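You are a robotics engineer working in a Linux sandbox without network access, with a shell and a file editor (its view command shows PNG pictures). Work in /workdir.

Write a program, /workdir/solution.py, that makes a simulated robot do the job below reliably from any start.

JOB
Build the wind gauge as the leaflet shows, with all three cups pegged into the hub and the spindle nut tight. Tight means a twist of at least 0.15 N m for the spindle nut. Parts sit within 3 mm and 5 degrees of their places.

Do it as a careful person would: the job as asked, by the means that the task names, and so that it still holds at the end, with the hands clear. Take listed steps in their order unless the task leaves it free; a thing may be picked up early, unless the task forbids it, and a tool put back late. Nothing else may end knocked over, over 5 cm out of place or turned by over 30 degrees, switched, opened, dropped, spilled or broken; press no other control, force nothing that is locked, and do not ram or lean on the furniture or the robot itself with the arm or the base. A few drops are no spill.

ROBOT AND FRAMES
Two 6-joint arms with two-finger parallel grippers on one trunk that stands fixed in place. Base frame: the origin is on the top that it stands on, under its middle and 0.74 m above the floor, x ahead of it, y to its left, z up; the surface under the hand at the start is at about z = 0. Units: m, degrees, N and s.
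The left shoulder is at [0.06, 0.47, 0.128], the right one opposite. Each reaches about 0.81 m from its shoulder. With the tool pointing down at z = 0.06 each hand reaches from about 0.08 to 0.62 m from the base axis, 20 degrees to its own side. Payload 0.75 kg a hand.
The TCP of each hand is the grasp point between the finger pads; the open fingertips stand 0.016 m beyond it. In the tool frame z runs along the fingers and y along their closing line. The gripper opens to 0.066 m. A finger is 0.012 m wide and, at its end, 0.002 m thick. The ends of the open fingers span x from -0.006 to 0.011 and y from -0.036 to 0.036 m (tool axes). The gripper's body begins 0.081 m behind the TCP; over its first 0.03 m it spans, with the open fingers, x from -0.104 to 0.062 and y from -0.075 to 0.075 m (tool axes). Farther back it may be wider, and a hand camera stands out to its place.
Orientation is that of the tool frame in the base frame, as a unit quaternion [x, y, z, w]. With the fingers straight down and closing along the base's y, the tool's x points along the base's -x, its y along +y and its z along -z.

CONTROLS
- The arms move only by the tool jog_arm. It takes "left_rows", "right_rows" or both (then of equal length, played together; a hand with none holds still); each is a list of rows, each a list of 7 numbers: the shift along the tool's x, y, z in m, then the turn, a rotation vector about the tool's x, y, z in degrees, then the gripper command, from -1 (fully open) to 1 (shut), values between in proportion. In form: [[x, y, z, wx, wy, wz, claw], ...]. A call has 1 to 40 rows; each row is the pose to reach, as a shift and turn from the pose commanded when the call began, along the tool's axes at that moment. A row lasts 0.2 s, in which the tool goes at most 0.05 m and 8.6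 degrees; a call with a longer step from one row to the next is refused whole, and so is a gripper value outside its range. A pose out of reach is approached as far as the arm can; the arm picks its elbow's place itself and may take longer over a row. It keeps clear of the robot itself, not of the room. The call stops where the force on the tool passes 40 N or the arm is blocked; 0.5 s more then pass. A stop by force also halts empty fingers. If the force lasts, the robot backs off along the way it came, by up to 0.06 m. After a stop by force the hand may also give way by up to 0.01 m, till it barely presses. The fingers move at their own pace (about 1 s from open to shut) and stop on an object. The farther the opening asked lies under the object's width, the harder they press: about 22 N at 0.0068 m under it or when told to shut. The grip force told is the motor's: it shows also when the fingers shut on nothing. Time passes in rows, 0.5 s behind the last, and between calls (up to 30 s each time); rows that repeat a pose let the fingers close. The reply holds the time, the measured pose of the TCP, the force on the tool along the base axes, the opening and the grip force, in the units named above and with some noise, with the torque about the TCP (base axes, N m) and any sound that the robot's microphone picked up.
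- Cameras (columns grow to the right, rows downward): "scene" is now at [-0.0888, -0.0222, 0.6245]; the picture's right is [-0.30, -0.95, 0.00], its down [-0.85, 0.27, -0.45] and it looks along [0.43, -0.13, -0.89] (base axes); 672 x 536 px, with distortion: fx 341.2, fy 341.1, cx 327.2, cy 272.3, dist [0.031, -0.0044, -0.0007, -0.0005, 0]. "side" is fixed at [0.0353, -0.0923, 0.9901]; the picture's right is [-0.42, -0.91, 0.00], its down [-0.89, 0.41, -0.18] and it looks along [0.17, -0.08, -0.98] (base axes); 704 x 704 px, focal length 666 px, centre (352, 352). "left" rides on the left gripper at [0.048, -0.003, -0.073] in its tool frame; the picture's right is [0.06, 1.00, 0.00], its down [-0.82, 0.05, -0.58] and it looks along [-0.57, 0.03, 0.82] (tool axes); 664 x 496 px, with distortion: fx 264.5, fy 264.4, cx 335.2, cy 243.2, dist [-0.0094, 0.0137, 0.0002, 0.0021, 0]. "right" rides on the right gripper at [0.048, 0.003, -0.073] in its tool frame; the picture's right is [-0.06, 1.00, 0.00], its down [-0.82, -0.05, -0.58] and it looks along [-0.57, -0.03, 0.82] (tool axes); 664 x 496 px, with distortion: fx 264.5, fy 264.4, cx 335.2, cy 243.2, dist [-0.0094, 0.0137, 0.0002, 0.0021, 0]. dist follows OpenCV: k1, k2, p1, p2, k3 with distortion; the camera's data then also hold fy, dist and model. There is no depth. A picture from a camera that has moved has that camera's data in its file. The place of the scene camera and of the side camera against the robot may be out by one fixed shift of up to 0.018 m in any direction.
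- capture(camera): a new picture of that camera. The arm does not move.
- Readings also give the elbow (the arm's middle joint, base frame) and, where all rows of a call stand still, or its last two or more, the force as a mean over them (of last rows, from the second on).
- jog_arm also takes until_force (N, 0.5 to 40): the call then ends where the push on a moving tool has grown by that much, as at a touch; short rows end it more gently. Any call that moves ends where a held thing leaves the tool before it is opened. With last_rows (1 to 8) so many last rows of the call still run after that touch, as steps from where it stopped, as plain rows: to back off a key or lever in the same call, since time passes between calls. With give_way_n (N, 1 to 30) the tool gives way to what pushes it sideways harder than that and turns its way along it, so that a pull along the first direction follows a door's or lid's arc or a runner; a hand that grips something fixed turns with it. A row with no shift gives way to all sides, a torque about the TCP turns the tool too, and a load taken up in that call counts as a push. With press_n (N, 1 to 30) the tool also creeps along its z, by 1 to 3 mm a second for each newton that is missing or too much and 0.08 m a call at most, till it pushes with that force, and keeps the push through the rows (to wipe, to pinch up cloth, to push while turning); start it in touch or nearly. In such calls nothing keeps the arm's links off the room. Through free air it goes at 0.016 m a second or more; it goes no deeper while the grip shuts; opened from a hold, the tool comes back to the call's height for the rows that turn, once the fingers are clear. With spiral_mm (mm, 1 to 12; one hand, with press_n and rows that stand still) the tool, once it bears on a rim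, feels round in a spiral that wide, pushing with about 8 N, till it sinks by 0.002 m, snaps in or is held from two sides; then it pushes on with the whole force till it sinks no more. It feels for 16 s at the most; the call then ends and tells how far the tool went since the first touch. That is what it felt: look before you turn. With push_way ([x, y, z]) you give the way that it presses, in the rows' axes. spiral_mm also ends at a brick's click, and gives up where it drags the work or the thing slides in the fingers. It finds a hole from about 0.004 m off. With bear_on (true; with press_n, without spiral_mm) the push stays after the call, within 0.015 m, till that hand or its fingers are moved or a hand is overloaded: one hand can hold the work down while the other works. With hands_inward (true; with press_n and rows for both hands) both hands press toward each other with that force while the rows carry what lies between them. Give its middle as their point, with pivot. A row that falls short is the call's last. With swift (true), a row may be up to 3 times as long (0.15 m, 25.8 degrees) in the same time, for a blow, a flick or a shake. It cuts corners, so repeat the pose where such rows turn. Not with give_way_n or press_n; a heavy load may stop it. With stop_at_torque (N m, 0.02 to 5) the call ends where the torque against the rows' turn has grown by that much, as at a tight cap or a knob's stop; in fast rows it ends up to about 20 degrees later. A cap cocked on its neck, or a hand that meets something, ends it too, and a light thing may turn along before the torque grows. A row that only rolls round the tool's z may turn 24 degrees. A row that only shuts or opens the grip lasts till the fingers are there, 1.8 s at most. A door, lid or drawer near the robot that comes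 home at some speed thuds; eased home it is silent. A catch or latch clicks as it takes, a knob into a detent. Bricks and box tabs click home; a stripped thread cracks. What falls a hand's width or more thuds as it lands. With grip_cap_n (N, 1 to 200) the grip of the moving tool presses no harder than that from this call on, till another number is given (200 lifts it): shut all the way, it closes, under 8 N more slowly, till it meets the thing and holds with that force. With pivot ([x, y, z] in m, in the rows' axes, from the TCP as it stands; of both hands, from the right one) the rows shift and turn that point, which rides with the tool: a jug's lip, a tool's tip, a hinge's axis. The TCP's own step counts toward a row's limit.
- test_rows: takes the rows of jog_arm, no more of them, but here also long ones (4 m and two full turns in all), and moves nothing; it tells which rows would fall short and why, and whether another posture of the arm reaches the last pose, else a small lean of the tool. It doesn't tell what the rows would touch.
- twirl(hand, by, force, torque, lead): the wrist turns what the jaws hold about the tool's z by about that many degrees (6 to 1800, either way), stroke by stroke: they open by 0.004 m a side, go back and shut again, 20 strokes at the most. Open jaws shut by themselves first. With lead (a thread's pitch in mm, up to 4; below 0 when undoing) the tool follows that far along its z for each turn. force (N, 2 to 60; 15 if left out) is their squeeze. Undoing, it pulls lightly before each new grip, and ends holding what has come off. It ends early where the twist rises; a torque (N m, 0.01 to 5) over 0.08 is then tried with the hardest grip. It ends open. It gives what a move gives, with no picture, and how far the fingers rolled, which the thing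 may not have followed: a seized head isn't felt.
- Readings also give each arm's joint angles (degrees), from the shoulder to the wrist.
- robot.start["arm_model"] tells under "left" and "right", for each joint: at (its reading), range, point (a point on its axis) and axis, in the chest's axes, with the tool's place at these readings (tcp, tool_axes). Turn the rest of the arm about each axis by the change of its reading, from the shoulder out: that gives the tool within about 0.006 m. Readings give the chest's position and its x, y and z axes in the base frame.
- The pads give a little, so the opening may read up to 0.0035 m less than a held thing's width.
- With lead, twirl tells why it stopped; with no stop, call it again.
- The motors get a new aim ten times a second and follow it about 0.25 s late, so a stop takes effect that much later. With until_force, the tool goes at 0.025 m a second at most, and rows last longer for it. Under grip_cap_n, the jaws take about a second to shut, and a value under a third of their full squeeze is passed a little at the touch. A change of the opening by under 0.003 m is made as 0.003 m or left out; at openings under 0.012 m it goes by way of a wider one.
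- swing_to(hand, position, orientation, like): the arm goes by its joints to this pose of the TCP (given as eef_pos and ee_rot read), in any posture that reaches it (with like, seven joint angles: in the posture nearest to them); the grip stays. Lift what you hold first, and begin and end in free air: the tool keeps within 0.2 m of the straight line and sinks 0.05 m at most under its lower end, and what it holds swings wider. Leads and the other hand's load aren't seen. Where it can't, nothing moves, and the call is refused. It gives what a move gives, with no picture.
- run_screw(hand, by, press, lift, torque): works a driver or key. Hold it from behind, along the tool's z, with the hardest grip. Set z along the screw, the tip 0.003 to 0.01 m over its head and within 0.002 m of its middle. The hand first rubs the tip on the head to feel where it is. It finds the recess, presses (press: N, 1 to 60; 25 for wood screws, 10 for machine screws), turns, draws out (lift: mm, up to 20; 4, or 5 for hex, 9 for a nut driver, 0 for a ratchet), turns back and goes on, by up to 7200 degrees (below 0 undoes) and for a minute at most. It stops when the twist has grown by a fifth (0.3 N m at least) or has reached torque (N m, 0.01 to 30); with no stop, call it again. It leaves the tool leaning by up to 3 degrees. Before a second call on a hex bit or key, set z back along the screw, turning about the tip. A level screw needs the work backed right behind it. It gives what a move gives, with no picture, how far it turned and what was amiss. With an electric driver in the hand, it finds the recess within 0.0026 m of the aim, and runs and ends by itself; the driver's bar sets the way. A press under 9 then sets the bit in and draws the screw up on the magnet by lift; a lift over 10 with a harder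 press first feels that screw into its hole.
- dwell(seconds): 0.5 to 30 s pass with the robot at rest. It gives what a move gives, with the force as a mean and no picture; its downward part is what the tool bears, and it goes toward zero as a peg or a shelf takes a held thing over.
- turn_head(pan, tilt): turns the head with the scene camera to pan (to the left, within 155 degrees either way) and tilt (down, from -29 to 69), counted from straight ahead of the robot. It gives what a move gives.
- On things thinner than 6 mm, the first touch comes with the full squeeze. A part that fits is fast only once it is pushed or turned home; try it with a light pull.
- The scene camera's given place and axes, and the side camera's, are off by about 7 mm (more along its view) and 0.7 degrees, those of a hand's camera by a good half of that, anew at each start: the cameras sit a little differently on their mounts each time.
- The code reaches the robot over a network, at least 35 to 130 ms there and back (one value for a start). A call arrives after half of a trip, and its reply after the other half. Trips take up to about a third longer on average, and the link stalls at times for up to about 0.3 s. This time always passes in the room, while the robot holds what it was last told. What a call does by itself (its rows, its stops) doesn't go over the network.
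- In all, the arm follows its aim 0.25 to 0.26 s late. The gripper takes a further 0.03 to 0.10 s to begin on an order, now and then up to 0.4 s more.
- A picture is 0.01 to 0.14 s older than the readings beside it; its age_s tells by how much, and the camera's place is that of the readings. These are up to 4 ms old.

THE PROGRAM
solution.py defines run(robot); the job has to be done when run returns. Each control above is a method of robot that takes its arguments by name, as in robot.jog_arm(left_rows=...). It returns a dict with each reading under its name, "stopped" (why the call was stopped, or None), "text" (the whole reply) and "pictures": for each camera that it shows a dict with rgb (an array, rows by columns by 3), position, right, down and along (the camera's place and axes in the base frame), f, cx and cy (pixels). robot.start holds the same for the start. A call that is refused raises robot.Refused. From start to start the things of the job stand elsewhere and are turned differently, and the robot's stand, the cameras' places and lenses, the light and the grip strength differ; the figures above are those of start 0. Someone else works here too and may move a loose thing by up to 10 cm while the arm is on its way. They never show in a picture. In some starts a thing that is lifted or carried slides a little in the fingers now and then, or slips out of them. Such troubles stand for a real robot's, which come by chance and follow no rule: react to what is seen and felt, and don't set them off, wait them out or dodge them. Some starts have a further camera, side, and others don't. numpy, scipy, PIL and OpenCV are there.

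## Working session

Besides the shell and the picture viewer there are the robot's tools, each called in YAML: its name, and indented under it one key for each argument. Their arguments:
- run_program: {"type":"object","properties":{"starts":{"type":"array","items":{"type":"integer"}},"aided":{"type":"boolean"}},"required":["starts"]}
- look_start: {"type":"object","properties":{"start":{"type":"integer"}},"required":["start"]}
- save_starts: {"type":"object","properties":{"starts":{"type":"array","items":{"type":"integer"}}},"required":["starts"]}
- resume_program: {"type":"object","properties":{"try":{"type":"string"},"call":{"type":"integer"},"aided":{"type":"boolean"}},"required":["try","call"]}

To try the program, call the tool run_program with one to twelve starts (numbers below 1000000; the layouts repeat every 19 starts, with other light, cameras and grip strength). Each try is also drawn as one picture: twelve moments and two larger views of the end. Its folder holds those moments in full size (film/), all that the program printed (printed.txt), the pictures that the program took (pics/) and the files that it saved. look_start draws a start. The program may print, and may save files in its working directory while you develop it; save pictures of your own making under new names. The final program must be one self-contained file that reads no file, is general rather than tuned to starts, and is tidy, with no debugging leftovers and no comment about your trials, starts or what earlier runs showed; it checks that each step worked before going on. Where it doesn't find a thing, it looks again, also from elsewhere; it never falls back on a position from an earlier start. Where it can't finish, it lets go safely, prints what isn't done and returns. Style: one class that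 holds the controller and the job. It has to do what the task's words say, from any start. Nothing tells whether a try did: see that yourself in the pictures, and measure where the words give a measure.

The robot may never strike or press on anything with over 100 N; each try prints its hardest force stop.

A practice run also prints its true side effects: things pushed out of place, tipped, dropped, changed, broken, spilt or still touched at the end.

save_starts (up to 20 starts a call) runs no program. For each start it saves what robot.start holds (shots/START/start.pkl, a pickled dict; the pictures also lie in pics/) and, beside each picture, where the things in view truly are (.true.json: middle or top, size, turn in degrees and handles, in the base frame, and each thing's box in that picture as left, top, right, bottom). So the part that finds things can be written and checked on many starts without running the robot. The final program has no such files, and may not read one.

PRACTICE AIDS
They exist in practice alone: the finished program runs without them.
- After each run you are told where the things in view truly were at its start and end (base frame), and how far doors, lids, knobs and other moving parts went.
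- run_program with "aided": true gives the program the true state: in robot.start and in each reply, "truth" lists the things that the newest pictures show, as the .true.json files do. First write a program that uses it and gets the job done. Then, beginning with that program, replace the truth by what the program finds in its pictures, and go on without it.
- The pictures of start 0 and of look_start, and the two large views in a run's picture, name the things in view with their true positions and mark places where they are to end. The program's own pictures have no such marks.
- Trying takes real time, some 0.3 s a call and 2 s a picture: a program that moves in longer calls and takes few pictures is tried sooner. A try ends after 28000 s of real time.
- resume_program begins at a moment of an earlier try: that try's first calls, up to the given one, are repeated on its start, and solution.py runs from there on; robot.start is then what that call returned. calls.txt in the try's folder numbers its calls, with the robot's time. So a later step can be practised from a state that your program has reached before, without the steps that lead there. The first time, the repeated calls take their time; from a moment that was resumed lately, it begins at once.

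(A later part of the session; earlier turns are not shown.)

```bash
cd /workdir && cat src/c_vision.py src/d_motion.py
```

```text
# ---------------------------------------------------------------- pictures


def soft(x, at, width):
    return 1 / (1 + np.exp(np.clip((at - x) / width, -30, 30)))


def likeness(rgb, colour):
    """From 0 to 1: how much each pixel looks like the colour."""
    r, g, b = np.moveaxis(np.log(np.maximum(rgb, 0) + 6), -1, 0)
    top, redness = rgb.max(-1), r - g - 0.55 * (g - b)
    if colour == 'red':
        return soft(redness, 0.3, 0.04)
    if colour == 'green':
        return soft(-redness, 0.09, 0.03)
    neutral = soft(redness, -0.15, 0.03) * soft(-redness, -0.3, 0.04)
    warmth = r - b + np.clip((top - 160) / 400, 0, 0.1)  # bright wood looks paler
    if colour == 'wood':
        return neutral * soft(warmth, 0.46, 0.04) * soft(top, 60, 8)
    if colour in ('white', 'steel'):
        return neutral * soft(-warmth, -0.44, 0.04) * soft(top, 85, 8) + (colour == 'steel') * soft(redness, 0.2, 0.04)
    glare = soft(b - r, 0, 0.025) * soft(-top, -190, 10)  # on black, it is a cool grey
    return neutral * np.maximum(soft(40 * np.clip(b - r, -0.8, 0) - top, -88, 8), glare)


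def camera_pose(picture):
    axes = np.column_stack([picture['right'], picture['down'], picture['along']])
    return pose(Rotation.from_matrix(axes).as_matrix(), picture['position'])


def make_view(picture):
    """A picture with its lens and place; its colours are balanced on the wooden table."""
    rgb = picture['rgb'].astype(np.float32)
    r, g, b = np.moveaxis(np.log(rgb + 6), -1, 0)
    wood = (r - g > 0.12) & (r - g < 0.5) & (g - b > 0.25) & (g - b < 0.7) & (rgb[..., 1] > 70)
    if wood.mean() > 0.03:
        rgb = rgb * (np.float32([168, 124, 80]) / np.median(rgb[wood], axis=0))
    K = np.array([[picture['f'], 0, picture['cx'] - 0.5], [0, picture.get('fy', picture['f']), picture['cy'] - 0.5], [0, 0, 1]])
    return Record(rgb=rgb, T=camera_pose(picture), K=K, dist=np.array(picture.get('dist', np.zeros(5)), float), blockers=[], maps={})


def project(view, P):
    """Pixels of points in the camera's frame."""
    z = np.maximum(P[..., 2], 1e-4)
    x, y = P[..., 0] / z, P[..., 1] / z
    k1, k2, p1, p2, k3 = view.dist
    r2 = np.minimum(x * x + y * y, 3.0)
    k = 1 + r2 * (k1 + r2 * (k2 + r2 * k3))
    return np.stack([view.K[0, 0] * (x * k + 2 * p1 * x * y + p2 * (r2 + 2 * x * x)) + view.K[0, 2],
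                     view.K[1, 1] * (y * k + p1 * (r2 + 2 * y * y) + 2 * p2 * x * y) + view.K[1, 2]], -1)


def sample(image, uv):
    uv = np.clip(uv, -5, 5000).astype(np.float32)
    return cv2.remap(image, uv[..., 0], uv[..., 1], cv2.INTER_LINEAR, borderMode=cv2.BORDER_REPLICATE)


def outline(view, shape, T, blockers=(), spacing=3.0):
    """Points on the edges that a camera sees of a shape at T, behind blockers; all poses in the camera's frame."""
    eye = inv(T)[:3, 3]
    A, B = shape.V[shape.E[:, 0]], shape.V[shape.E[:, 1]]
    painted = np.all(shape.N[:, 0] == shape.N[:, 1], 1) & (shape.colours != '')
    facing = np.einsum('ijk,ik->ij', shape.N, unit(eye - A)) > 0.3 * painted[:, None]
    rim = facing[:, 0] != facing[:, 1]
    e = np.flatnonzero((rim | shape.sharp & facing[:, 0]) & (apply(T, A)[:, 2] > 0.01) & (apply(T, B)[:, 2] > 0.01))
    length = np.minimum(norm(project(view, apply(T, A[e])) - project(view, apply(T, B[e]))), 900)
    ends = np.cumsum(length)
    s = np.arange(spacing / 2, ends[-1] if len(e) else 0, spacing)
    i = np.searchsorted(ends, s)
    t, e = 1 - (ends[i] - s) / length[i], e[i]
    P = A[e] + t[:, None] * (B[e] - A[e])
    uv = project(view, apply(T, P))
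    whole = ~hits(shape, eye, P, -1e-4) & (np.minimum(t, 1 - t) * length[i] > 1.5 * (length[i] > 12))
    ok = whole & (uv > 4).all(1) & (uv < np.array(view.rgb.shape[1::-1]) - 5).all(1)
    for other, place in blockers:
        M = inv(place) @ T
        ok &= ~hits(other, apply(M, eye), apply(M, P - 1.2 * MM * unit(P - eye)), 0.8 * MM)
    e, P, uv = e[ok], P[ok], uv[ok]
    side = unit(np.cross(B[e] - A[e], P - eye))
    side *= np.where(np.sum(side * shape.N[e].sum(1), 1) * rim[e] < 0, -1, 1)[:, None]
    n = unit(project(view, apply(T, P + 1e-5 * unit(B[e] - A[e]))) - uv)[:, ::-1] * [1, -1]
    n *= np.sign(np.sum(n * (project(view, apply(T, P + 1e-5 * side)) - uv), 1))[:, None]
    outer = rim[e] & ~hits(shape, eye, P + 2 * side * norm(P - eye)[:, None] / view.K[0, 0], upto=9.0)
    return Record(P=P, uv=uv, n=n, outer=outer | painted[e], colours=shape.colours[e], shown=ok.sum() / max(whole.sum(), 1))


def find_edges(view, line, reach):
    """How far along its normal each point of an outline finds an edge, and how clear that edge is."""
    s = np.arange(-reach - 3, reach + 3.1, 0.5)
    at = line.uv[:, None] + s[:, None] * line.n[:, None]
    c = np.mean([sample(view.rgb, at + k * line.n[:, None, ::-1] * [1, -1]) for k in (-1, 0, 1)], axis=0)
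    root = 20 * np.sqrt(c + 4)
    step = sum(norm(np.roll(root, k, 1) - np.roll(root, -k, 1)) for k in (1, 2)) / 2
    fits = np.full(step.shape, 0.5)
    for colour in set(line.colours[line.outer]) - {'any', 'steel'}:
        m = line.outer & (line.colours == colour)
        like = likeness(c[m], colour)
        fits[m] = np.roll(like, 4, 1) * (1 - 0.8 * np.roll(like, -4, 1))
    peak = (step >= np.roll(step, 1, 1)) & (step > np.roll(step, -1, 1)) & (np.abs(s) <= reach) & (step > 5)
    clear = fits * peak * step / (step + 25)
    best = np.argmax(clear * np.exp(-0.7 * (s / reach) ** 2), 1).clip(1, len(s) - 2)
    rows = np.arange(len(best))
    a, b, d = step[rows, best - 1], step[rows, best], step[rows, best + 1]
    return s[best] + 0.25 * np.clip((d - a) / np.maximum(2 * b - a - d, 1e-6), -1, 1), clear[rows, best]


def fit_edges(terms, spread, reaches, slack=0.0):
    """Fits numbers x, which spread so much about zero, till outlines lie on edges.

    A term is (view, shape, pose in the camera's frame as a function of x, blockers). Blur may swell each outline a little,
    and each view may be out by about slack pixels. Gives x and the share of the outlines that found an edge.
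    """
    n, views = len(spread), np.unique([id(term[0]) for term in terms])
    prior = np.diag(1 / np.square(np.r_[spread, [0.15] * len(terms), [slack + 0.001] * 2 * len(views)]))
    x, found = np.zeros(len(prior)), []
    for reach in reaches:
        rows, found = [], []
        for (view, shape, place, blockers), own in zip(terms, np.eye(len(terms))):
            line = outline(view, shape, place(x[:n]), blockers)
            if line.outer.sum() >= 8:
                J = [np.sum((project(view, apply(place(x[:n] + 1e-6 * e), line.P)) - line.uv) * line.n, 1) / 1e-6 for e in np.eye(n)]
                flaws = np.column_stack([np.outer(line.outer, own), np.kron(views == id(view), line.n)])
                line.uv += (flaws @ x[n:])[:, None] * line.n
                off, clear = find_edges(view, line, reach)
                rows.append((np.column_stack([*J, flaws]), off, clear * (line.outer | (reach < 2.6))))
                found.extend((short_of(1, (off / 1.45) ** 2) * (clear > 0.12))[line.outer])
        if not rows:
            break
        J, off, clear = map(np.concatenate, zip(*rows))
        step = 0 * x
        for k in range(1, 6):
            w = clear / (1 + ((off - J @ step) / max(0.5, reach * 0.6 ** k)) ** 2) ** 2 / max(1, reach / 2) ** 2
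            step = np.linalg.solve(prior + J.T @ (J * w[:, None]), J.T @ (w * off) - prior @ x)
        x = x + step
    return x[:n], sum(found) / max(len(found), 20)


def colour_map(view, colour, blur):
    if (colour, blur) not in view.maps:
        view.maps[colour, blur] = cv2.GaussianBlur(likeness(view.rgb, colour).astype(np.float32), (0, 0), blur)
    return view.maps[colour, blur]


def contrasts(view, shape, T, shifts, blockers=(), blur=1.5):
    """For each shift of a shape at T (camera's frame): how much more of its colours is within its outline than around."""
    line, total = outline(view, shape, T, blockers), np.zeros(len(shifts))
    use = np.flatnonzero(line.outer & (line.colours != 'any'))
    use = use[::1 + len(use) // 70]
    for colour in set(line.colours[use]):
        own, like = use[line.colours[use] == colour], colour_map(view, colour, blur)
        uv, depth = project(view, apply(T, line.P[own]) + shifts[:, None]), (blur + 0.7) * line.n[own]
        total += np.sum(sample(like, uv - depth) - sample(like, uv + depth), 1)
    return total * line.shown / max(len(use), 12)


STILL = np.zeros((1, 3))  # no shift
CELL = 2.5 * MM
TABLE = np.dstack(np.meshgrid(np.arange(-0.08, 0.66, CELL), np.arange(-0.76, 0.5, CELL)))


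def from_above(view, colour, z):
    """A map of the table: how much the view shows the colour at height z."""
    P = apply(inv(view.T), np.dstack([TABLE, np.full(TABLE.shape[:2], z)]))
    uv = project(view, P)
    seen = (P[..., 2] > 0.4 * norm(P)) & (uv > 0).all(-1) & (uv < view.rgb.shape[1::-1]).all(-1)
    return sample(likeness(view.rgb, colour).astype(np.float32), uv) * seen


def ring_mean(image, inner, outer):
    steps = span(outer, CELL)
    r = np.hypot(steps[:, None], steps)
    kernel = (r >= inner) & (r <= outer)
    return cv2.filter2D(image, -1, kernel / kernel.sum())


def spots(view, colour, radius, z=0.012):
    """The places, likeliest first, where a view shows a patch of this colour and size with wood or the foot around it."""
    around = ring_mean(from_above(view, 'wood', z) + from_above(view, 'green', z), 1.3 * radius + 5 * MM, 1.6 * radius + 11 * MM)
    score = ring_mean(from_above(view, colour, z), 0, radius) * around ** 3
    peaks = (score == cv2.dilate(score, np.ones((15, 15)))) & (score > 0.05)
    peaks[[0, 1, -2, -1]] = peaks[:, [0, 1, -2, -1]] = False
    return [np.r_[xy, z] for xy in TABLE[peaks][np.argsort(-score[peaks])]]


# ---------------------------------------------------------------- the controller and the job

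TIGHT, FIRM = 0.15, 0.24  # the least twist on the nut and the one aimed for, in N m
STROKE = 290  # degrees
NUT_DOWN = 0.1412  # the nut's underside is lower than this once it is on the cap
WALL = 0.58  # the arms go no farther to the left than the robot's own base
PARKED = {'left': [0.3, 0.42, 0.25], 'right': [0.3, -0.47, 0.25]}
ORDER = ('bearing', 'hub', 'cup', 'cup', 'cup', 'cap', 'nut')
TRUNK = np.vstack([lathe(*[(58 if z < 90 else 35, z) for z in range(0, 600, 20)], n=24) * MM]
                  + [lathe(*[(100 if z < 30 else 70, z) for z in range(0, 190, 20)], n=24) * MM + SHOULDER[hand] * [1, 1, 0] for hand in SIDE])


class Setback(Exception):
    """A step did not work out."""


class WindGaugeBuilder:
    def __init__(self, robot):
        self.robot = robot
        self.arms = {hand: Record(hand=hand, base=SHOULDER[hand], offset=np.zeros(6), trim=np.zeros((2, 6)), claw=-1.0,
                                  held=None, hold=None, parked=False, adrift=True) for hand in SIDE}
        self.left, self.right = self.arms['left'], self.arms['right']
        self.note(robot.start)
        for arm in self.arms.values():
            arm.mount = inv(self.tool(arm)) @ camera_pose(robot.start['pictures'][arm.hand])
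            arm.aim = self.command(arm, arm.read)
        self.things, self.boards, self.fixtures = [], [], [TRUNK]
        self.foot, self.scene_shift, self.calibrated, self.tight = None, np.zeros(3), False, False
        self.setbacks, self.dice = 0, np.random.default_rng(0)

    # ------------------------------------------------------------ readings

    def note(self, reply):
        """Takes in a reply; the joint angles are refined by the finer reading of the tool's pose."""
        for hand, arm in self.arms.items():
            q = DEG * np.delete(reply[hand + '_joint angles'], 2) * mirror(hand)
            told = pose(Rotation.from_quat(reply[hand + '_ee_rot']).as_matrix(), reply[hand + '_eef_pos'])
            frames, weight = links(SHOULDER[hand], q), np.repeat([1 / (0.1 * MM), 1 / (0.05 * DEG)], 3)
            A = np.vstack([jacobian(frames, frames[-1][:3, 3]) * weight[:, None], np.eye(6) / (0.04 * DEG)])
            arm.read = q + np.linalg.lstsq(A, np.r_[gap(frames[-1], told) * weight, np.zeros(6)], rcond=None)[0]
            arm.opening, arm.twist = max(reply[hand + '_grip_width'], 0.0), reply[hand + '_torque'][2]
        return reply

    def after_move(self, arm, reply, in_contact=False):
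        """Keeps track of the commanded pose and of what the hand holds."""
        self.note(reply)
        if reply['stopped'] or in_contact:
            arm.aim, arm.adrift = self.command(arm, self.joints(arm)), True
        if arm.held and arm.opening < 0.5 * PARTS[arm.held.kind].width:
            lost, arm.held = arm.held, None
            self.forget(lost)
            raise Setback(f'the {lost.kind} slipped out of the fingers')
        return reply

    @staticmethod
    def joints(arm):
        return arm.read + arm.offset

    def tool(self, arm):
        return tool_at(arm.base, self.joints(arm))

    def forget(self, thing):
        self.things = [t for t in self.things if t is not thing]

    def parts(self, kind, fitted):
        return [t for t in self.things if t.kind == kind and t.fitted == fitted]

    def doubtful(self):
        """The parts on the gauge that are not known to sit right."""
        return [t for t in self.things if not t.fitted and t.T[2, 3] > 0.07 and t is not self.left.held and t is not self.right.held]

    # ------------------------------------------------------------ moving

    @staticmethod
    def command(arm, q, way=0.0):
        """The pose to ask for so that the soft joints, moving that way, end at q."""
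        lead = sag(q) + way * (FRICTION + np.where(way > 0, arm.trim[0], arm.trim[1]))
        return tool_at(SHOULDER[arm.hand], q - arm.offset + lead)

    def jog(self, arm, aims, **options):
        """Plays commanded poses as rows."""
        path = []
        for A, B in zip([arm.aim] + aims, aims):
            step = gap(A, B)
            count = int(max(norm(step[:3]) / 0.045, norm(step[3:]) / (8.2 * DEG))) + 1
            path += [moved(A, step * (k + 1) / count) for k in range(count)]
        while path:
            steps = [inv(arm.aim) @ T for T in path[:40]]
            rows = [[*map(float, D[:3, 3]), *map(float, rotvec(D) / DEG), float(arm.claw)] for D in steps]
            reply = self.robot.jog_arm(**{arm.hand + '_rows': rows}, **options)
            arm.aim, path = path[:40][-1], path[40:]
            if self.after_move(arm, reply, 'press_n' in options)['stopped']:
                break
        return reply

    def restate_aim(self, arm, q):
        """Commands the aim outright, in the posture nearest to q; rows only shift it, and a stop or a push displaces it."""
        reply = self.robot.swing_to(hand=arm.hand, position=arm.aim[:3, 3].tolist(),
                                    orientation=Rotation.from_matrix(arm.aim[:3, :3]).as_quat().tolist(),
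                                    like=np.insert(q * mirror(arm.hand) / DEG, 2, 0).tolist())
        arm.adrift = False
        return self.after_move(arm, reply)

    def swing(self, arm, q, returning=False):
        """Moves all joints evenly to these angles, and back again if the arm is stopped."""
        start = self.joints(arm)
        way = np.sign(q - start)
        aims = [self.command(arm, p, way) for p in np.linspace(start, q, 40)]
        rows = np.cumsum([0] + [max(norm(step[:3]) / 0.035, norm(step[3:]) / (6.8 * DEG)) for step in map(gap, aims, aims[1:])])
        ends = np.interp(np.linspace(0, rows[-1], 2 + int(rows[-1]))[1:], rows, np.linspace(0, 1, 40))
        reply = self.jog(arm, [self.command(arm, start + t * (q - start), way) for t in ends])
        if not reply['stopped'] and (arm.adrift or np.abs(self.joints(arm) - q).max() > 12 * DEG):
            log('resync', arm.hand, (self.joints(arm) - q) / DEG, start / DEG, q / DEG)
            reply = self.restate_aim(arm, q)
        if reply['stopped']:
            if not returning:
                self.swing(arm, start, True)
            raise Setback(f'the {arm.hand} arm was stopped on its way')

    def slide(self, arm, goal, speed=0.06, learn=False):
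        """Moves the tool along a straight line."""
        start, q = self.tool(arm), self.joints(arm)
        whole = gap(start, goal)
        count = int(max(norm(whole[:3]) / (0.2 * speed), norm(whole[3:]) / (5 * DEG))) + 1
        aims = []
        for k in range(1, count + 1):
            last, q = q, posture_near(arm.base, moved(start, whole * k / count), q)
            if q is None or np.abs(q - last).max() > 40 * DEG:
                raise Setback(f'the {arm.hand} arm cannot reach that far')
            way = np.clip((q - last) * count / (0.1 * DEG), -1, 1)
            aims.append(self.command(arm, q, way))
        if self.jog(arm, aims + aims[-1:])['stopped']:
            raise Setback(f'the {arm.hand} hand met something')
        if learn:
            short = np.clip((q - self.joints(arm)) * np.sign(way), -0.25 * DEG, 0.25 * DEG) * (np.abs(way) == 1)
            arm.trim = np.clip(arm.trim + 0.8 * short * [way > 0, way < 0], -FRICTION, 0.8 * DEG)

    def settle(self, arm, goal, within=0.6 * MM, tries=7):
        """Moves the tool through free air and corrects till it is there."""
        for _ in range(tries):
            error = gap(self.tool(arm), goal)
            if norm(error[:3]) < within and norm(error[3:]) < within / 0.08:
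                break
            self.slide(arm, goal, learn=True)

    def roll(self, arm, degrees, pivot=0.0, **options):
        """Turns the hand about a line along its fingers, so far along the tool's x."""
        line = shift(pivot * X)
        angles = [*np.linspace(0, degrees, 2 + int(abs(degrees) / 8))[1:], degrees, degrees]
        return self.jog(arm, [arm.aim @ line @ pose(about(Z, a)) @ inv(line) for a in angles], **options)

    def set_jaws(self, arm, opening):
        claw = 1 - 2 * opening / OPEN
        for _ in range(2):
            if claw != arm.claw or opening and abs(arm.opening - opening) > 4 * MM:
                arm.claw = claw
                self.jog(arm, [arm.aim] * 2)

    def grip(self, arm, width):
        """Shuts the fingers, and opens them again unless they then hold something of this width."""
        self.set_jaws(arm, 0)
        if arm.opening > width + 2 * MM:
            self.jog(arm, [arm.aim] * 2)
        log('shut', arm.opening / MM)
        if abs(arm.opening - width) > 3.5 * MM:
            self.set_jaws(arm, wide(width))
            raise Setback('the fingers did not get hold')

    # ------------------------------------------------------------ keeping clear

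    def obstacles(self, *skip):
        skip = (*skip, self.left.held, self.right.held)
        return np.vstack([apply(t.T, t.shape.cloud) for t in self.things if not any(t is s for s in skip)] + self.fixtures)

    def ground(self, P, margin=3 * MM):
        """The height of the table or board under points."""
        on = [(np.abs(apply(inv(T), P)[..., :2]) < SHAPES['board'].V.max(0)[:2] + margin).all(-1) for T in self.boards]
        return BOARD_TOP * np.any(on, axis=0)

    def clearance(self, arm, q, points, opening, load=None):
        """How far the fingers with a load (shape, pose in the hand) and the rest of the arm are from the points, and all from the ground."""
        frames = links(arm.base, q)
        T, elbow, wrist = frames[-1], frames[2][:3, 3], frames[4][:3, 3]
        along = np.clip((points - elbow) @ (wrist - elbow) / FOREARM ** 2, 0, 1)
        forearm = norm(points - elbow - along[:, None] * (wrist - elbow)).min()
        room = np.array([0.04, min(forearm, WALL - elbow[1], WALL - wrist[1]) - 0.05, wrist[2] - 0.06])
        points = points[norm(points - T[:3, 3]) < 0.27]
        for i, shape, place in [(1, BODY, T)] + [(0, FINGER, T @ F) for F in fingers(opening)] + ([(0, load[0], T @ load[1])] if load else []):
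            P, corners = apply(inv(place), points), apply(place, shape.V)
            near = P[((P > shape.V.min(0) - 0.04) & (P < shape.V.max(0) + 0.04)).all(1)]
            room[i] = min(room[i], distance(shape, near).min(initial=0.04), WALL - corners[:, 1].max())
            room[2] = min(room[2], np.min(corners[:, 2] - self.ground(corners)) - 0.008 * i)
        return room

    def effort(self, arm, path, points, opening, below=np.inf):
        """A cost for taking the tool through these poses, and the posture to begin in; none if it costs more than below."""
        best = below, None
        for first in postures(arm.base, path[0]):
            qs = [first]
            for T in path[1:]:
                q = posture_near(arm.base, T, qs[-1])
                if q is not None and np.abs(q - qs[-1]).max() < 50 * DEG:
                    qs.append(q)
            cost = max(map(strain, qs))
            if len(qs) == len(path) and cost < best[0]:
                room = np.min([self.clearance(arm, q, points, opening) for q in qs], axis=0) / MM
                cost += short_of([12, 30, 1], room) ** 2 @ [1 / 25, 1 / 90, 1 / 4]
                if np.all(room > [0.5, 5, -7]) and cost < best[0]:
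                    best = cost, first
        return best

    def travel(self, arm, q):
        """Swings to joint angles by the first way that keeps clear of everything; the other arm makes room first."""
        other = self.left if arm is self.right else self.right
        arm.parked = True
        self.park(other)
        arm.parked = False
        points, start = self.obstacles(), self.joints(arm)
        room = lambda p: self.clearance(arm, p, points, arm.opening, arm.held and (arm.held.shape, arm.hold))
        need = np.min([[0.022, 0.025, 0.07], room(start) - 2 * MM, room(q) - 2 * MM], axis=0)
        ways = [[]] + [[self.raised(arm, p, height) for p in ends] for height in (0.14, 0.2, 0.26, 0.33) for ends in ([start], [q], [start, q])]
        ways += [[*way[:1], self.home(arm), *way[1:]] for way in ways[::3]]
        best = -np.inf, None
        for way in ways:
            stops = [start, *way, q]
            spare = min(np.min(room(p) - need) for a, b in zip(stops, stops[1:])
                        for p in np.linspace(a, b, 2 + int(np.abs(b - a) @ [30, 30, 20, 12, 12, 6])))
            if spare > best[0]:
                best = spare, stops
            if spare >= 0:
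                break
        log('way', len(best[1]), best[0] / MM, need / MM)
        if best[0] < -0.012:
            raise Setback(f'there is no clear way for the {arm.hand} arm')
        for a, b in zip(best[1], best[1][1:]):
            if np.abs(b - a).max() > 0.2 * DEG:
                self.swing(arm, b)

    @staticmethod
    def raised(arm, q, height):
        """The posture lifted toward a height, as far as the arm reaches."""
        T = tool_at(arm.base, q)
        for _ in range(int((height - T[2, 3]) / 0.02)):
            T = shift(0.02 * Z) @ T
            higher = posture_near(arm.base, T, q)
            if higher is None or np.abs(higher - q).max() > 30 * DEG:
                higher = q - [0, 2.5 * DEG, 0, 0, 0, 0]
                T = tool_at(arm.base, higher)
            q = higher
        return q

    @staticmethod
    def home(arm):
        return min(postures(arm.base, pose(down(), PARKED[arm.hand])), key=strain)

    def park(self, arm):
        if not arm.parked:
            self.travel(arm, self.home(arm))
            arm.parked = True
```

```bash
cd /workdir && cat src/e_seeing.py src/f_planning.py
```

```text
    # ------------------------------------------------------------ seeing

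    def look(self, arm):
        """A view from a hand's camera."""
        view = make_view(self.robot.capture(camera=arm.hand)['pictures'][arm.hand])
        view.arm, view.read, view.opening = arm, arm.read, arm.opening
        return self.placed(view)

    @staticmethod
    def placed(view):
        arm = view.arm
        view.T = tool_at(arm.base, view.read + arm.offset) @ arm.mount
        view.blockers = [(FINGER, inv(arm.mount) @ F) for F in fingers(view.opening)]
        return view

    def look_from(self, arm, q):
        self.travel(arm, q)
        self.set_jaws(arm, OPEN)
        self.jog(arm, [arm.aim] * 2)
        return self.look(arm)

    def look_at(self, point, earlier=(), slant=30, away=0.11):
        """A close view of a point at about that slant: by the hand that took the earlier views, and from another side."""
        options, points = [], self.obstacles()
        for arm in self.arms.values():
            toward = heading(point - arm.base)
            for side, lean, roll, more in grid([0, -45, 45], [-20, 0, 20, 40, 60], np.arange(0, 360, 45), [0, 0.04]):
                R = down(toward + side, lean) @ about(Z, roll)
                T = pose(R, point - R @ [-0.01, 0, away + more])
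                eye = apply(T, arm.mount[:3, 3])
                cost = ((angle(eye - point, Z) - slant) / 12) ** 2 + 0.5 * norm(rotvec(R @ self.tool(arm)[:3, :3].T))
                cost += sum(short_of(45, angle(eye - point, v.T[:3, 3] - point)) / 3 + 25 * (v.arm is not arm) for v in earlier)
                options.append((cost + 3 * arm.parked + 100 * more + self.whim(), arm, T, eye))
        best = np.inf, None, None
        for cost, arm, T, eye in sorted(options, key=lambda o: o[0]):
            if cost < best[0]:
                aside = point + 0.02 * np.array([X, Y, -X, -Y])
                cost += 2 * sum(hits(t.shape, apply(inv(t.T), eye), apply(inv(t.T), aside), 5 * MM, 0.7).sum() for t in self.things)
                more, q = self.effort(arm, [T], points, OPEN, best[0] - cost)
                if q is not None and np.all(self.clearance(arm, q, points, OPEN) > [0.02, 0.015, 0.045]):
                    best = cost + more, arm, q
        if best[1] is None:
            raise Setback('no hand can get a view there')
        return self.look_from(*best[1:])

    def whim(self):
        """A chance cost that makes plans vary after setbacks."""
        return self.dice.random() * min(self.setbacks, 4)

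    def blockers(self, view, thing):
        """What may hide a thing in a view."""
        held = {id(arm.held): self.tool(arm) @ arm.hold for arm in self.arms.values() if arm.held}
        return view.blockers + [(t.shape, inv(view.T) @ held.get(id(t), t.T)) for t in self.things if t is not thing]

    def refine(self, thing, T, views, spread, reaches=(6, 4, 3, 2, 2), axes=np.eye(3)):
        """Fits a thing's pose; spread is in mm and degrees along the axes. Gives the pose and the share of the outline found."""
        frame = pose(axes, apply(T, thing.shape.middle))
        at = lambda x: frame @ nudge(x) @ inv(frame) @ T
        in_stand = thing.kind == 'cup' and tilt(T) < 15 and T[2, 3] < 0.025
        terms = [(v, thing.shape, lambda x, v=v: inv(v.T) @ at(x), self.blockers(v, thing) + [(CUP_STAND, inv(v.T) @ T)] * bool(in_stand))
                 for v in views]
        x, share = fit_edges(terms, np.array(spread) * np.repeat([MM, DEG], 3), reaches, len(views) - 1)
        return at(x), share

    def scores(self, thing, views, poses, shifts, blur=1.5):
        """For each pose and each shift of it: how well the thing's colours fill its outline in the views."""
        return np.mean([[contrasts(v, thing.shape, inv(v.T) @ T, shifts @ v.T[:3, :3], self.blockers(v, thing), blur) for T in poses]
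                        for v in views], axis=0)

    def search(self, thing, views, poses, shifts, blur=1.5):
        """The poses, each shifted to where it scores best, with that score; the best first."""
        scores = self.scores(thing, views, poses, shifts, blur)
        return sorted([(row.max(), shift(shifts[row.argmax()]) @ T) for row, T in zip(scores, poses)], key=lambda f: -f[0])

    # ------------------------------------------------------------ calibration

    def scene_views(self):
        """Views from the head, turned to several sides, with both arms out of the way."""
        for pan in (-12, 25, -45):
            self.park(self.left)
            self.park(self.right)
            self.note(self.robot.turn_head(pan=pan, tilt=58))
            view = make_view(self.robot.capture(camera='scene')['pictures']['scene'])
            view.T = shift(self.scene_shift) @ view.T
            view.blockers = [(FINGER, inv(view.T) @ self.tool(arm) @ F) for arm in self.arms.values() for F in fingers(arm.opening)]
            yield view

    def find_foot(self):
        """Finds the foot from the head; what is built on it is taken to have gone with it."""
        foot = self.foot or Record(kind='foot', shape=SHAPES['foot'], T=np.eye(4), fitted=True)
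        for view in self.scene_views():
            for spot in spots(view, 'green', 0.055)[:3]:
                T = self.search(foot, [view], [shift(spot * [1, 1, 0])], grid(span(24, 3), span(24, 3), [0]) * MM)[0][1]
                T, share = self.refine(foot, T, [view], (8, 8, 0.1, 1, 1, 0.01), (4, 3, 2, 2))
                if share > 0.5:
                    if not self.foot:
                        self.foot = foot
                        self.things.append(foot)
                    self.move_gauge(shift((T[:3, 3] - foot.T[:3, 3]) * [1, 1, 0]))
                    return self.find_leaflet(view)
        raise Setback('the foot is not to be seen')

    def find_leaflet(self, view):
        """Finds the leaflet's stand behind the foot, for the arms to keep clear of it."""
        self.things = [t for t in self.things if t.kind != 'leaflet']
        leaflet = Record(kind='leaflet', shape=SHAPES['leaflet'], fitted=False)
        poses = [pose(about(Z, yaw), self.foot.T[:3, 3] + 0.18 * X) for yaw in span(15, 3)]
        T = self.search(leaflet, [view], poses, grid(span(120, 5), span(200, 5), [0]) * MM, 2.5)[0][1]
        leaflet.T = self.refine(leaflet, T, [view], (8, 8, 0.1, 0.1, 0.1, 3), (6, 4, 3, 2))[0]
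        log_fit('leaflet', leaflet, [view], 0)
        self.things.append(leaflet)

    def move_gauge(self, M):
        for thing in [t for t in self.things if t.fitted] + self.doubtful():
            thing.T = M @ thing.T

    @staticmethod
    def fit_mount(arm, views):
        """Finds where the camera truly sits on the hand from the outlines of the fingers."""
        shifts = grid(span(10, 1.5), span(10, 1.5), span(17, 2.5)) * MM
        score = sum(contrasts(v, FINGER, inv(arm.mount) @ F, shifts @ arm.mount[:3, :3], blur=3) for v in views for F in fingers(v.opening))
        mount = shift(-shifts[score.argmax()]) @ arm.mount
        terms = [(v, FINGER, lambda x, F=F: inv(nudge(x) @ mount) @ F, ()) for v in views for F in fingers(v.opening)]
        arm.mount = nudge(fit_edges(terms, [4 * MM] * 3 + [0.1 * DEG] * 3, (8, 5, 3, 3, 3))[0]) @ mount

    def fit_arms(self, sightings):
        """Finds the flaws of the arms with which all sightings agree on one upright foot.

        A sighting is a view and the foot's pose in it; an arm's flaws are its joints' offsets and shifts of its base and camera.
        """
        spread = np.tile(np.r_[np.array([1, 0.6, 0.6, 4, 2, 3]) * DEG, np.array([2, 6, 1.5, 0.8, 0.8, 0.8]) * MM], 2)

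        def errors(x):
            rows = []
            for view, seen in sightings:
                offset, base, camera = np.split(x[2:].reshape(2, 12)[int(view.arm is self.right)], [6, 9])
                T = tool_at(SHOULDER[view.arm.hand] + base, view.read + offset) @ shift(camera) @ view.arm.mount @ seen
                rows += [(apply(T, 0.05 * Z) - [*x[:2], 0.05]) / (0.5 * MM), T[:2, 2] / (0.3 * DEG)]
            return np.concatenate(rows + [x[2:] / spread])

        x = least_squares(errors, np.r_[self.foot.T[:2, 3], 0 * spread], loss='soft_l1', x_scale=0.01).x
        log('cal', len(sightings), np.sqrt(np.mean(errors(x)[:-24].reshape(-1, 5) ** 2, 0)), x[:2] / MM, *(x[2:].reshape(2, 12) * np.repeat([57.3, 1e3], 6)))
        self.move_gauge(shift([*x[:2], 0]) @ inv(self.foot.T))
        for arm, flaws in zip((self.left, self.right), x[2:].reshape(2, 12)):
            arm.offset, arm.base, arm.mount = flaws[:6], SHOULDER[arm.hand] + flaws[6:9], shift(flaws[9:]) @ arm.mount

    def foot_views(self, arm):
        """Views of the foot from several sides."""
        foot = self.foot.T[:3, 3]
        for side, lean, roll in ((0, 10, 0), (-25, 25, 70), (0, 20, 140), (25, 25, -70), (0, 65, -90), (0, 65, 90)):
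            for more in (0, 10, 20, 30):
                R = down(heading(foot - arm.base) + side, lean + more) @ about(Z, roll)
                q = posture_near(arm.base, pose(R, foot + 0.07 * Z - R @ [-0.035, 0, 0.16]), self.joints(arm) * [1, 1, 1, 0, 1, 1])
                if q is not None and abs(q[4]) > 12 * DEG and np.all(self.clearance(arm, q, self.obstacles(), OPEN) > [0.035, 0.035, 0.07]):
                    yield self.look_from(arm, q)
                    break

    def sight_foot(self, views, reach):
        """The sightings of the foot in the views that show it well."""
        for view in map(self.placed, views):
            T = self.search(self.foot, [view], [self.foot.T], grid(span(reach, 4), span(reach, 4), span(reach / 3, 4)) * MM, 3)[0][1]
            T, share = self.refine(self.foot, T, [view], (10, 10, 10, 5, 5, 0.01), (12, 8, 5, 3, 2, 2))
            log('sighting', view.arm.hand, share)
            if share > 0.7:
                yield view, inv(view.T) @ T

    def calibrate(self):
        """Looks at the foot from several sides with each hand, to learn where the hands and cameras truly are."""
        self.scene_shift = np.zeros(3)
        self.find_foot()
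        from_head, views = self.foot.T[:3, 3], []
        for arm in (self.left, self.right):
            own = list(self.foot_views(arm))
            self.fit_mount(arm, own)
            views += own
        for reach in (48, 12):
            sightings = list(self.sight_foot(views, reach))
            self.fit_arms(sightings)
        if any(sum(view.arm is arm for view, _ in sightings) < 3 for arm in self.arms.values()):
            raise Setback('the hands did not get to see the foot well')
        from_hands = self.foot.T[:3, 3]
        self.scene_shift = from_hands - from_head
        self.find_foot()
        log('again', (self.foot.T[:3, 3] - from_hands) / MM)
        if norm(self.foot.T[:3, 3] - from_hands) > 5 * MM:
            raise Setback('the foot has moved meanwhile')
        self.move_gauge(shift(from_hands) @ inv(self.foot.T))

    # ------------------------------------------------------------ finding the parts

    def overviews(self):
        yield from self.scene_views()
        for x, y in ((0.42, -0.1), (0.42, 0.2), (0.2, 0.2), (0.2, -0.1), (0.25, -0.4), (0.42, -0.4), (0.25, -0.6), (0.05, -0.2), (0.05, 0.2)):
            with suppress(Setback):
                yield self.look_at(np.array([x, y, 0]), slant=10, away=0.23)

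    def lacks(self, kind):
        return sum(t.kind == kind for t in self.things) < PARTS[kind].count

    def survey(self):
        """Looks for the parts whose places are not known."""
        missed, views = [], self.overviews()
        while any(map(self.lacks, PARTS)) and (view := next(views, None)):
            for kind in filter(self.lacks, PARTS):
                patience = len(missed) + 4
                for spot in spots(view, SHAPES[kind].colour, PARTS[kind].radius):
                    tried = sum(k == kind and norm(p - spot) < 0.04 for k, p in missed)
                    if self.lacks(kind) and len(missed) < patience and tried < 2 and not self.explained(spot, view):
                        if not self.inspect(kind, spot, view):
                            missed.append((kind, spot))

    def explained(self, spot, view):
        """Whether a view shows a known thing or the robot itself at a spot."""
        sight = apply(inv(view.T), [spot])
        return norm(TRUNK - spot).min() < 0.02 or any(
            hits(shape, inv(T)[:3, 3], apply(inv(T), sight), 0.007, 1.1)[0] for shape, T in self.blockers(view, self.foot))

    def inspect(self, kind, spot, overview):
        """Looks closely whether a part lies at a spot, and how."""
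        thing = Record(kind=kind, shape=SHAPES[kind], fitted=False)
        poses = [pose(R, np.r_[spot[:2] - (R @ thing.shape.heart)[:2], -(thing.shape.V @ R[2]).min()]) for R in PARTS[kind].rests]
        try:
            views = [self.look_at(spot, away=0.13 if kind == 'cup' else 0.11)]
            score, T = self.search(thing, views, poses, grid(span(33, 3), span(33, 3), [6]) * MM, 2.5)[0]
            log('glance', kind, spot / MM, score)
            if score < 0.18:
                return False
            heart = apply(T, thing.shape.heart)
            views.append(self.look_at(apply(T, thing.shape.middle), views, away=0.07 + np.ptp(thing.shape.V[:, 0]) / 2))
        except Setback:
            return False
        found = self.search(thing, views, [shift((heart - spot) * [1, 1, 0]) @ T for T in poses], grid(span(12, 2), span(12, 2), [-1, 4, 9, 14, 19]) * MM, 2)
        rests = [T[2, :3].round(1).tolist() for _, T in found]
        starts = [T for i, (_, T) in enumerate(found) if rests[:i].count(rests[i]) < 2]
        fits = [self.refine(thing, T, views, (4, 4, 4, 8, 8, 10)) for T in starts[:14]]
        thing.T, share = max(fits, key=lambda fit: fit[1] + self.scores(thing, views, [fit[0]], STILL).item())
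        if kind != 'cup' and np.sin(tilt(thing.T) * DEG) < 0.35 * BOARD_TOP / thing.shape.V[:, 0].max() and tilt(thing.T) < 90:
            thing.T, share = self.refine(thing, stood_up(thing.T, thing.shape.middle), views, (4, 4, 4, 0.01, 0.01, 10), (3, 2, 2))
        colour = max(contrasts(v, SEALS if kind == 'bearing' else thing.shape, inv(v.T) @ thing.T, STILL, v.blockers).item() for v in views)
        log_fit('inspect', thing, views, share, [round(f[1], 2) for f in fits], round(found[0][0], 2), colour)
        if share < 0.55 or colour < 0.25 or any(t.kind == kind and norm(apply(t.T, t.shape.middle) - apply(thing.T, t.shape.middle)) < 0.01 for t in self.things):
            return False
        self.things.append(thing)
        self.note_board(thing, overview)
        return True

    def note_board(self, thing, view):
        """The hub on its pin and a cup in its socket tell where their boards are, with the other pin and sockets."""
        if view is None or thing.kind not in ('hub', 'cup') or tilt(thing.T) > 8 or not 0.004 < thing.T[2, 3] < 0.018:
            return
        frame = pose(about(Z, heading(thing.T[:3, 0])), thing.T[:3, 3] * [1, 1, 0])
        if thing.kind == 'hub':
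            frames, middle = [frame @ pose(R) for R in THIRDS], [0.01, 0.005, 0]
            posts = [lathe(*[(4, z) for z in (12, 18, 24)], n=6) + [x, y, 0] for x, y in ((0, 0), (46, -84))]
        else:
            frames, middle = [frame], [0.04, -0.0115, 0]
            posts = [grid(span(10, 5), span(10, 5) + y, (15, 22, 29)) for y in (-95, 0, 95)]
        board = Record(kind='board', shape=SHAPES['board'])
        frame = max(frames, key=lambda F: self.refine(board, F @ shift(middle), [view], (10, 10, 0.1, 0.1, 0.1, 2), (9, 6, 4, 2, 2))[1])
        if not self.ground(frame[:3, 3]):
            self.boards.append(frame @ shift(middle))
            self.fixtures.append(apply(frame, np.vstack(posts) * MM))
    # ------------------------------------------------------------ planning

    def spin(self, degrees):
        """A turn about the spindle."""
        return self.foot.T @ pose(about(Z, degrees)) @ inv(self.foot.T)

    def rotor(self):
        return self.parts('hub', True) + self.parts('cup', True)

    def free_sockets(self):
        hub, *cups = self.rotor()
        return [hub.T @ S for S in SOCKETS if all(norm(cup.T[:2, 3] - (hub.T @ S)[:2, 3]) > 0.012 for cup in cups)]

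    def nearest_seat(self, kind, T):
        """The place on the gauge that a part at T is nearest to."""
        if kind == 'cup':
            return min(self.free_sockets(), key=lambda S: norm(gap(S, T) * [1, 1, 0, 0, 0, 0.01]))
        return self.foot.T @ pose(about(Z, heading(T[:3, 0])), PARTS[kind].seat * Z)

    def seats(self, thing, turns=(0,)):
        """The poses that a part may take on the gauge after a turn of the rotor, with what is then in the way."""
        if thing.kind != 'cup':
            points = self.obstacles(thing)
            return [Record(T=self.foot.T @ pose(about(Z, yaw), PARTS[thing.kind].seat * Z), turn=0, points=points) for yaw in range(0, 360, 15)]
        still, rotor = self.obstacles(thing, *self.rotor()), np.vstack([apply(t.T, t.shape.cloud) for t in self.rotor()])
        return [Record(T=self.spin(by) @ T, turn=by, points=np.vstack([still, apply(self.spin(by), rotor)]))
                for by in turns for T in self.free_sockets()]

    @staticmethod
    def way_in(kind, T, hold):
        """The tool's poses for putting a held part at T: where the camera sees that place, high and low over it, there, and leaving."""
        there = shift(0.5 * MM * Z) @ T @ inv(hold)
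        if kind == 'cup':
            aside = shift(0.055 * Z) @ there @ shift([0.012, 0.025 * there[2, 2], -0.03 * norm(there[:2, 2])])
            return [aside, shift((aside - there)[2, 3] * Z) @ there, shift(0.024 * Z) @ there, there, there @ shift(-0.05 * Z)]
        over = shift((SPINDLE_TIP + 0.02 - T[2, 3]) * Z) @ there
        return [shift(-0.04 * unit(there[:3, 0] * [1, 1, 0])) @ over, over, over, there, over]

    def best_seat(self, arm, kind, hold, seats):
        """The cost, the first posture and the seat with which a part so held is best put on."""
        best = np.inf, None, None
        for seat in seats if hold[2, 2] < 0.2 else ():
            extra = 2 * (seat.turn != 0) + abs(seat.turn) / 200 + self.whim() / 2
            cost, q = self.effort(arm, self.way_in(kind, shift(MM * Z) @ seat.T, hold), seat.points, wide(PARTS[kind].width), best[0] - extra)
            if q is not None:
                best = cost + extra, q, seat
        return best

    def picks(self, thing, points):
        """The ways to pick up a part, the best first."""
        found, worst = [], np.inf
        for grasp in grasps(thing.kind):
            T = thing.T @ grasp.T
            for arm in self.arms.values() if T[2, 2] < -0.55 or T[2, 3] > 0.07 else ():
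                path = [T @ shift(-0.07 * Z), T @ shift(-0.03 * Z), T, shift(0.03 * Z) @ T]
                own = grasp.cost + (angle(T[:3, 2], -Z) / 35) ** 2 + self.whim()
                more, q = self.effort(arm, path, points, wide(grasp.width), worst - own)
                if q is not None:
                    found.append(Record(cost=own + more, arm=arm, thing=thing, grasp=grasp, q=q, seat=None, total=np.inf))
                    worst = min(worst, own + more + 12)
        return sorted(found, key=lambda pick: pick.cost)

    def plan(self, thing, turns=(0,)):
        """The best way to pick up a part; its seat is None where it cannot be put on from that hold."""
        picks, seats, known = self.picks(thing, self.obstacles(thing)), self.seats(thing, turns), {}
        for pick in picks:
            hold = inv(pick.grasp.T)
            key = pick.arm.hand, *np.round(hold[:3, 0 if thing.kind == 'cup' else 2:3], 2).ravel()
            if key not in known and pick.cost < min(p.total for p in picks):
                known[key] = self.best_seat(pick.arm, thing.kind, hold, seats)
            more, _, pick.seat = known.get(key, (np.inf, None, None))
            pick.total = pick.cost + more
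        return min(picks, key=lambda pick: pick.total, default=None)

    def free_places(self, arm):
        """Flat, empty places within an arm's easy reach and beyond the rotor's, the nearest first."""
        P = grid(np.arange(0.14, 0.5, 0.03), np.arange(-0.6, 0.6, 0.03), [0])
        points, reach = self.obstacles(), norm((P - arm.base)[:, :2])
        room = np.min(norm(P[:, None, :2] - points[::3, :2]), axis=1)
        size = np.ptp(arm.held.shape.V[:, 0]) / 2
        cost = (norm(P - self.tool(arm)[:3, 3] * [1, 1, 0]) + 6 * short_of(size + 0.04, room) + 6 * short_of(0.18 + size, norm(P - self.foot.T[:3, 3]))
                + 4 * short_of(0.25, reach) + 4 * short_of(reach, 0.48) + 0.4 * (self.ground(P, size + 0.015) != self.ground(P, -size - 0.015)))
        P[:, 2] = self.ground(P)
        return P[np.argsort(cost)]
```

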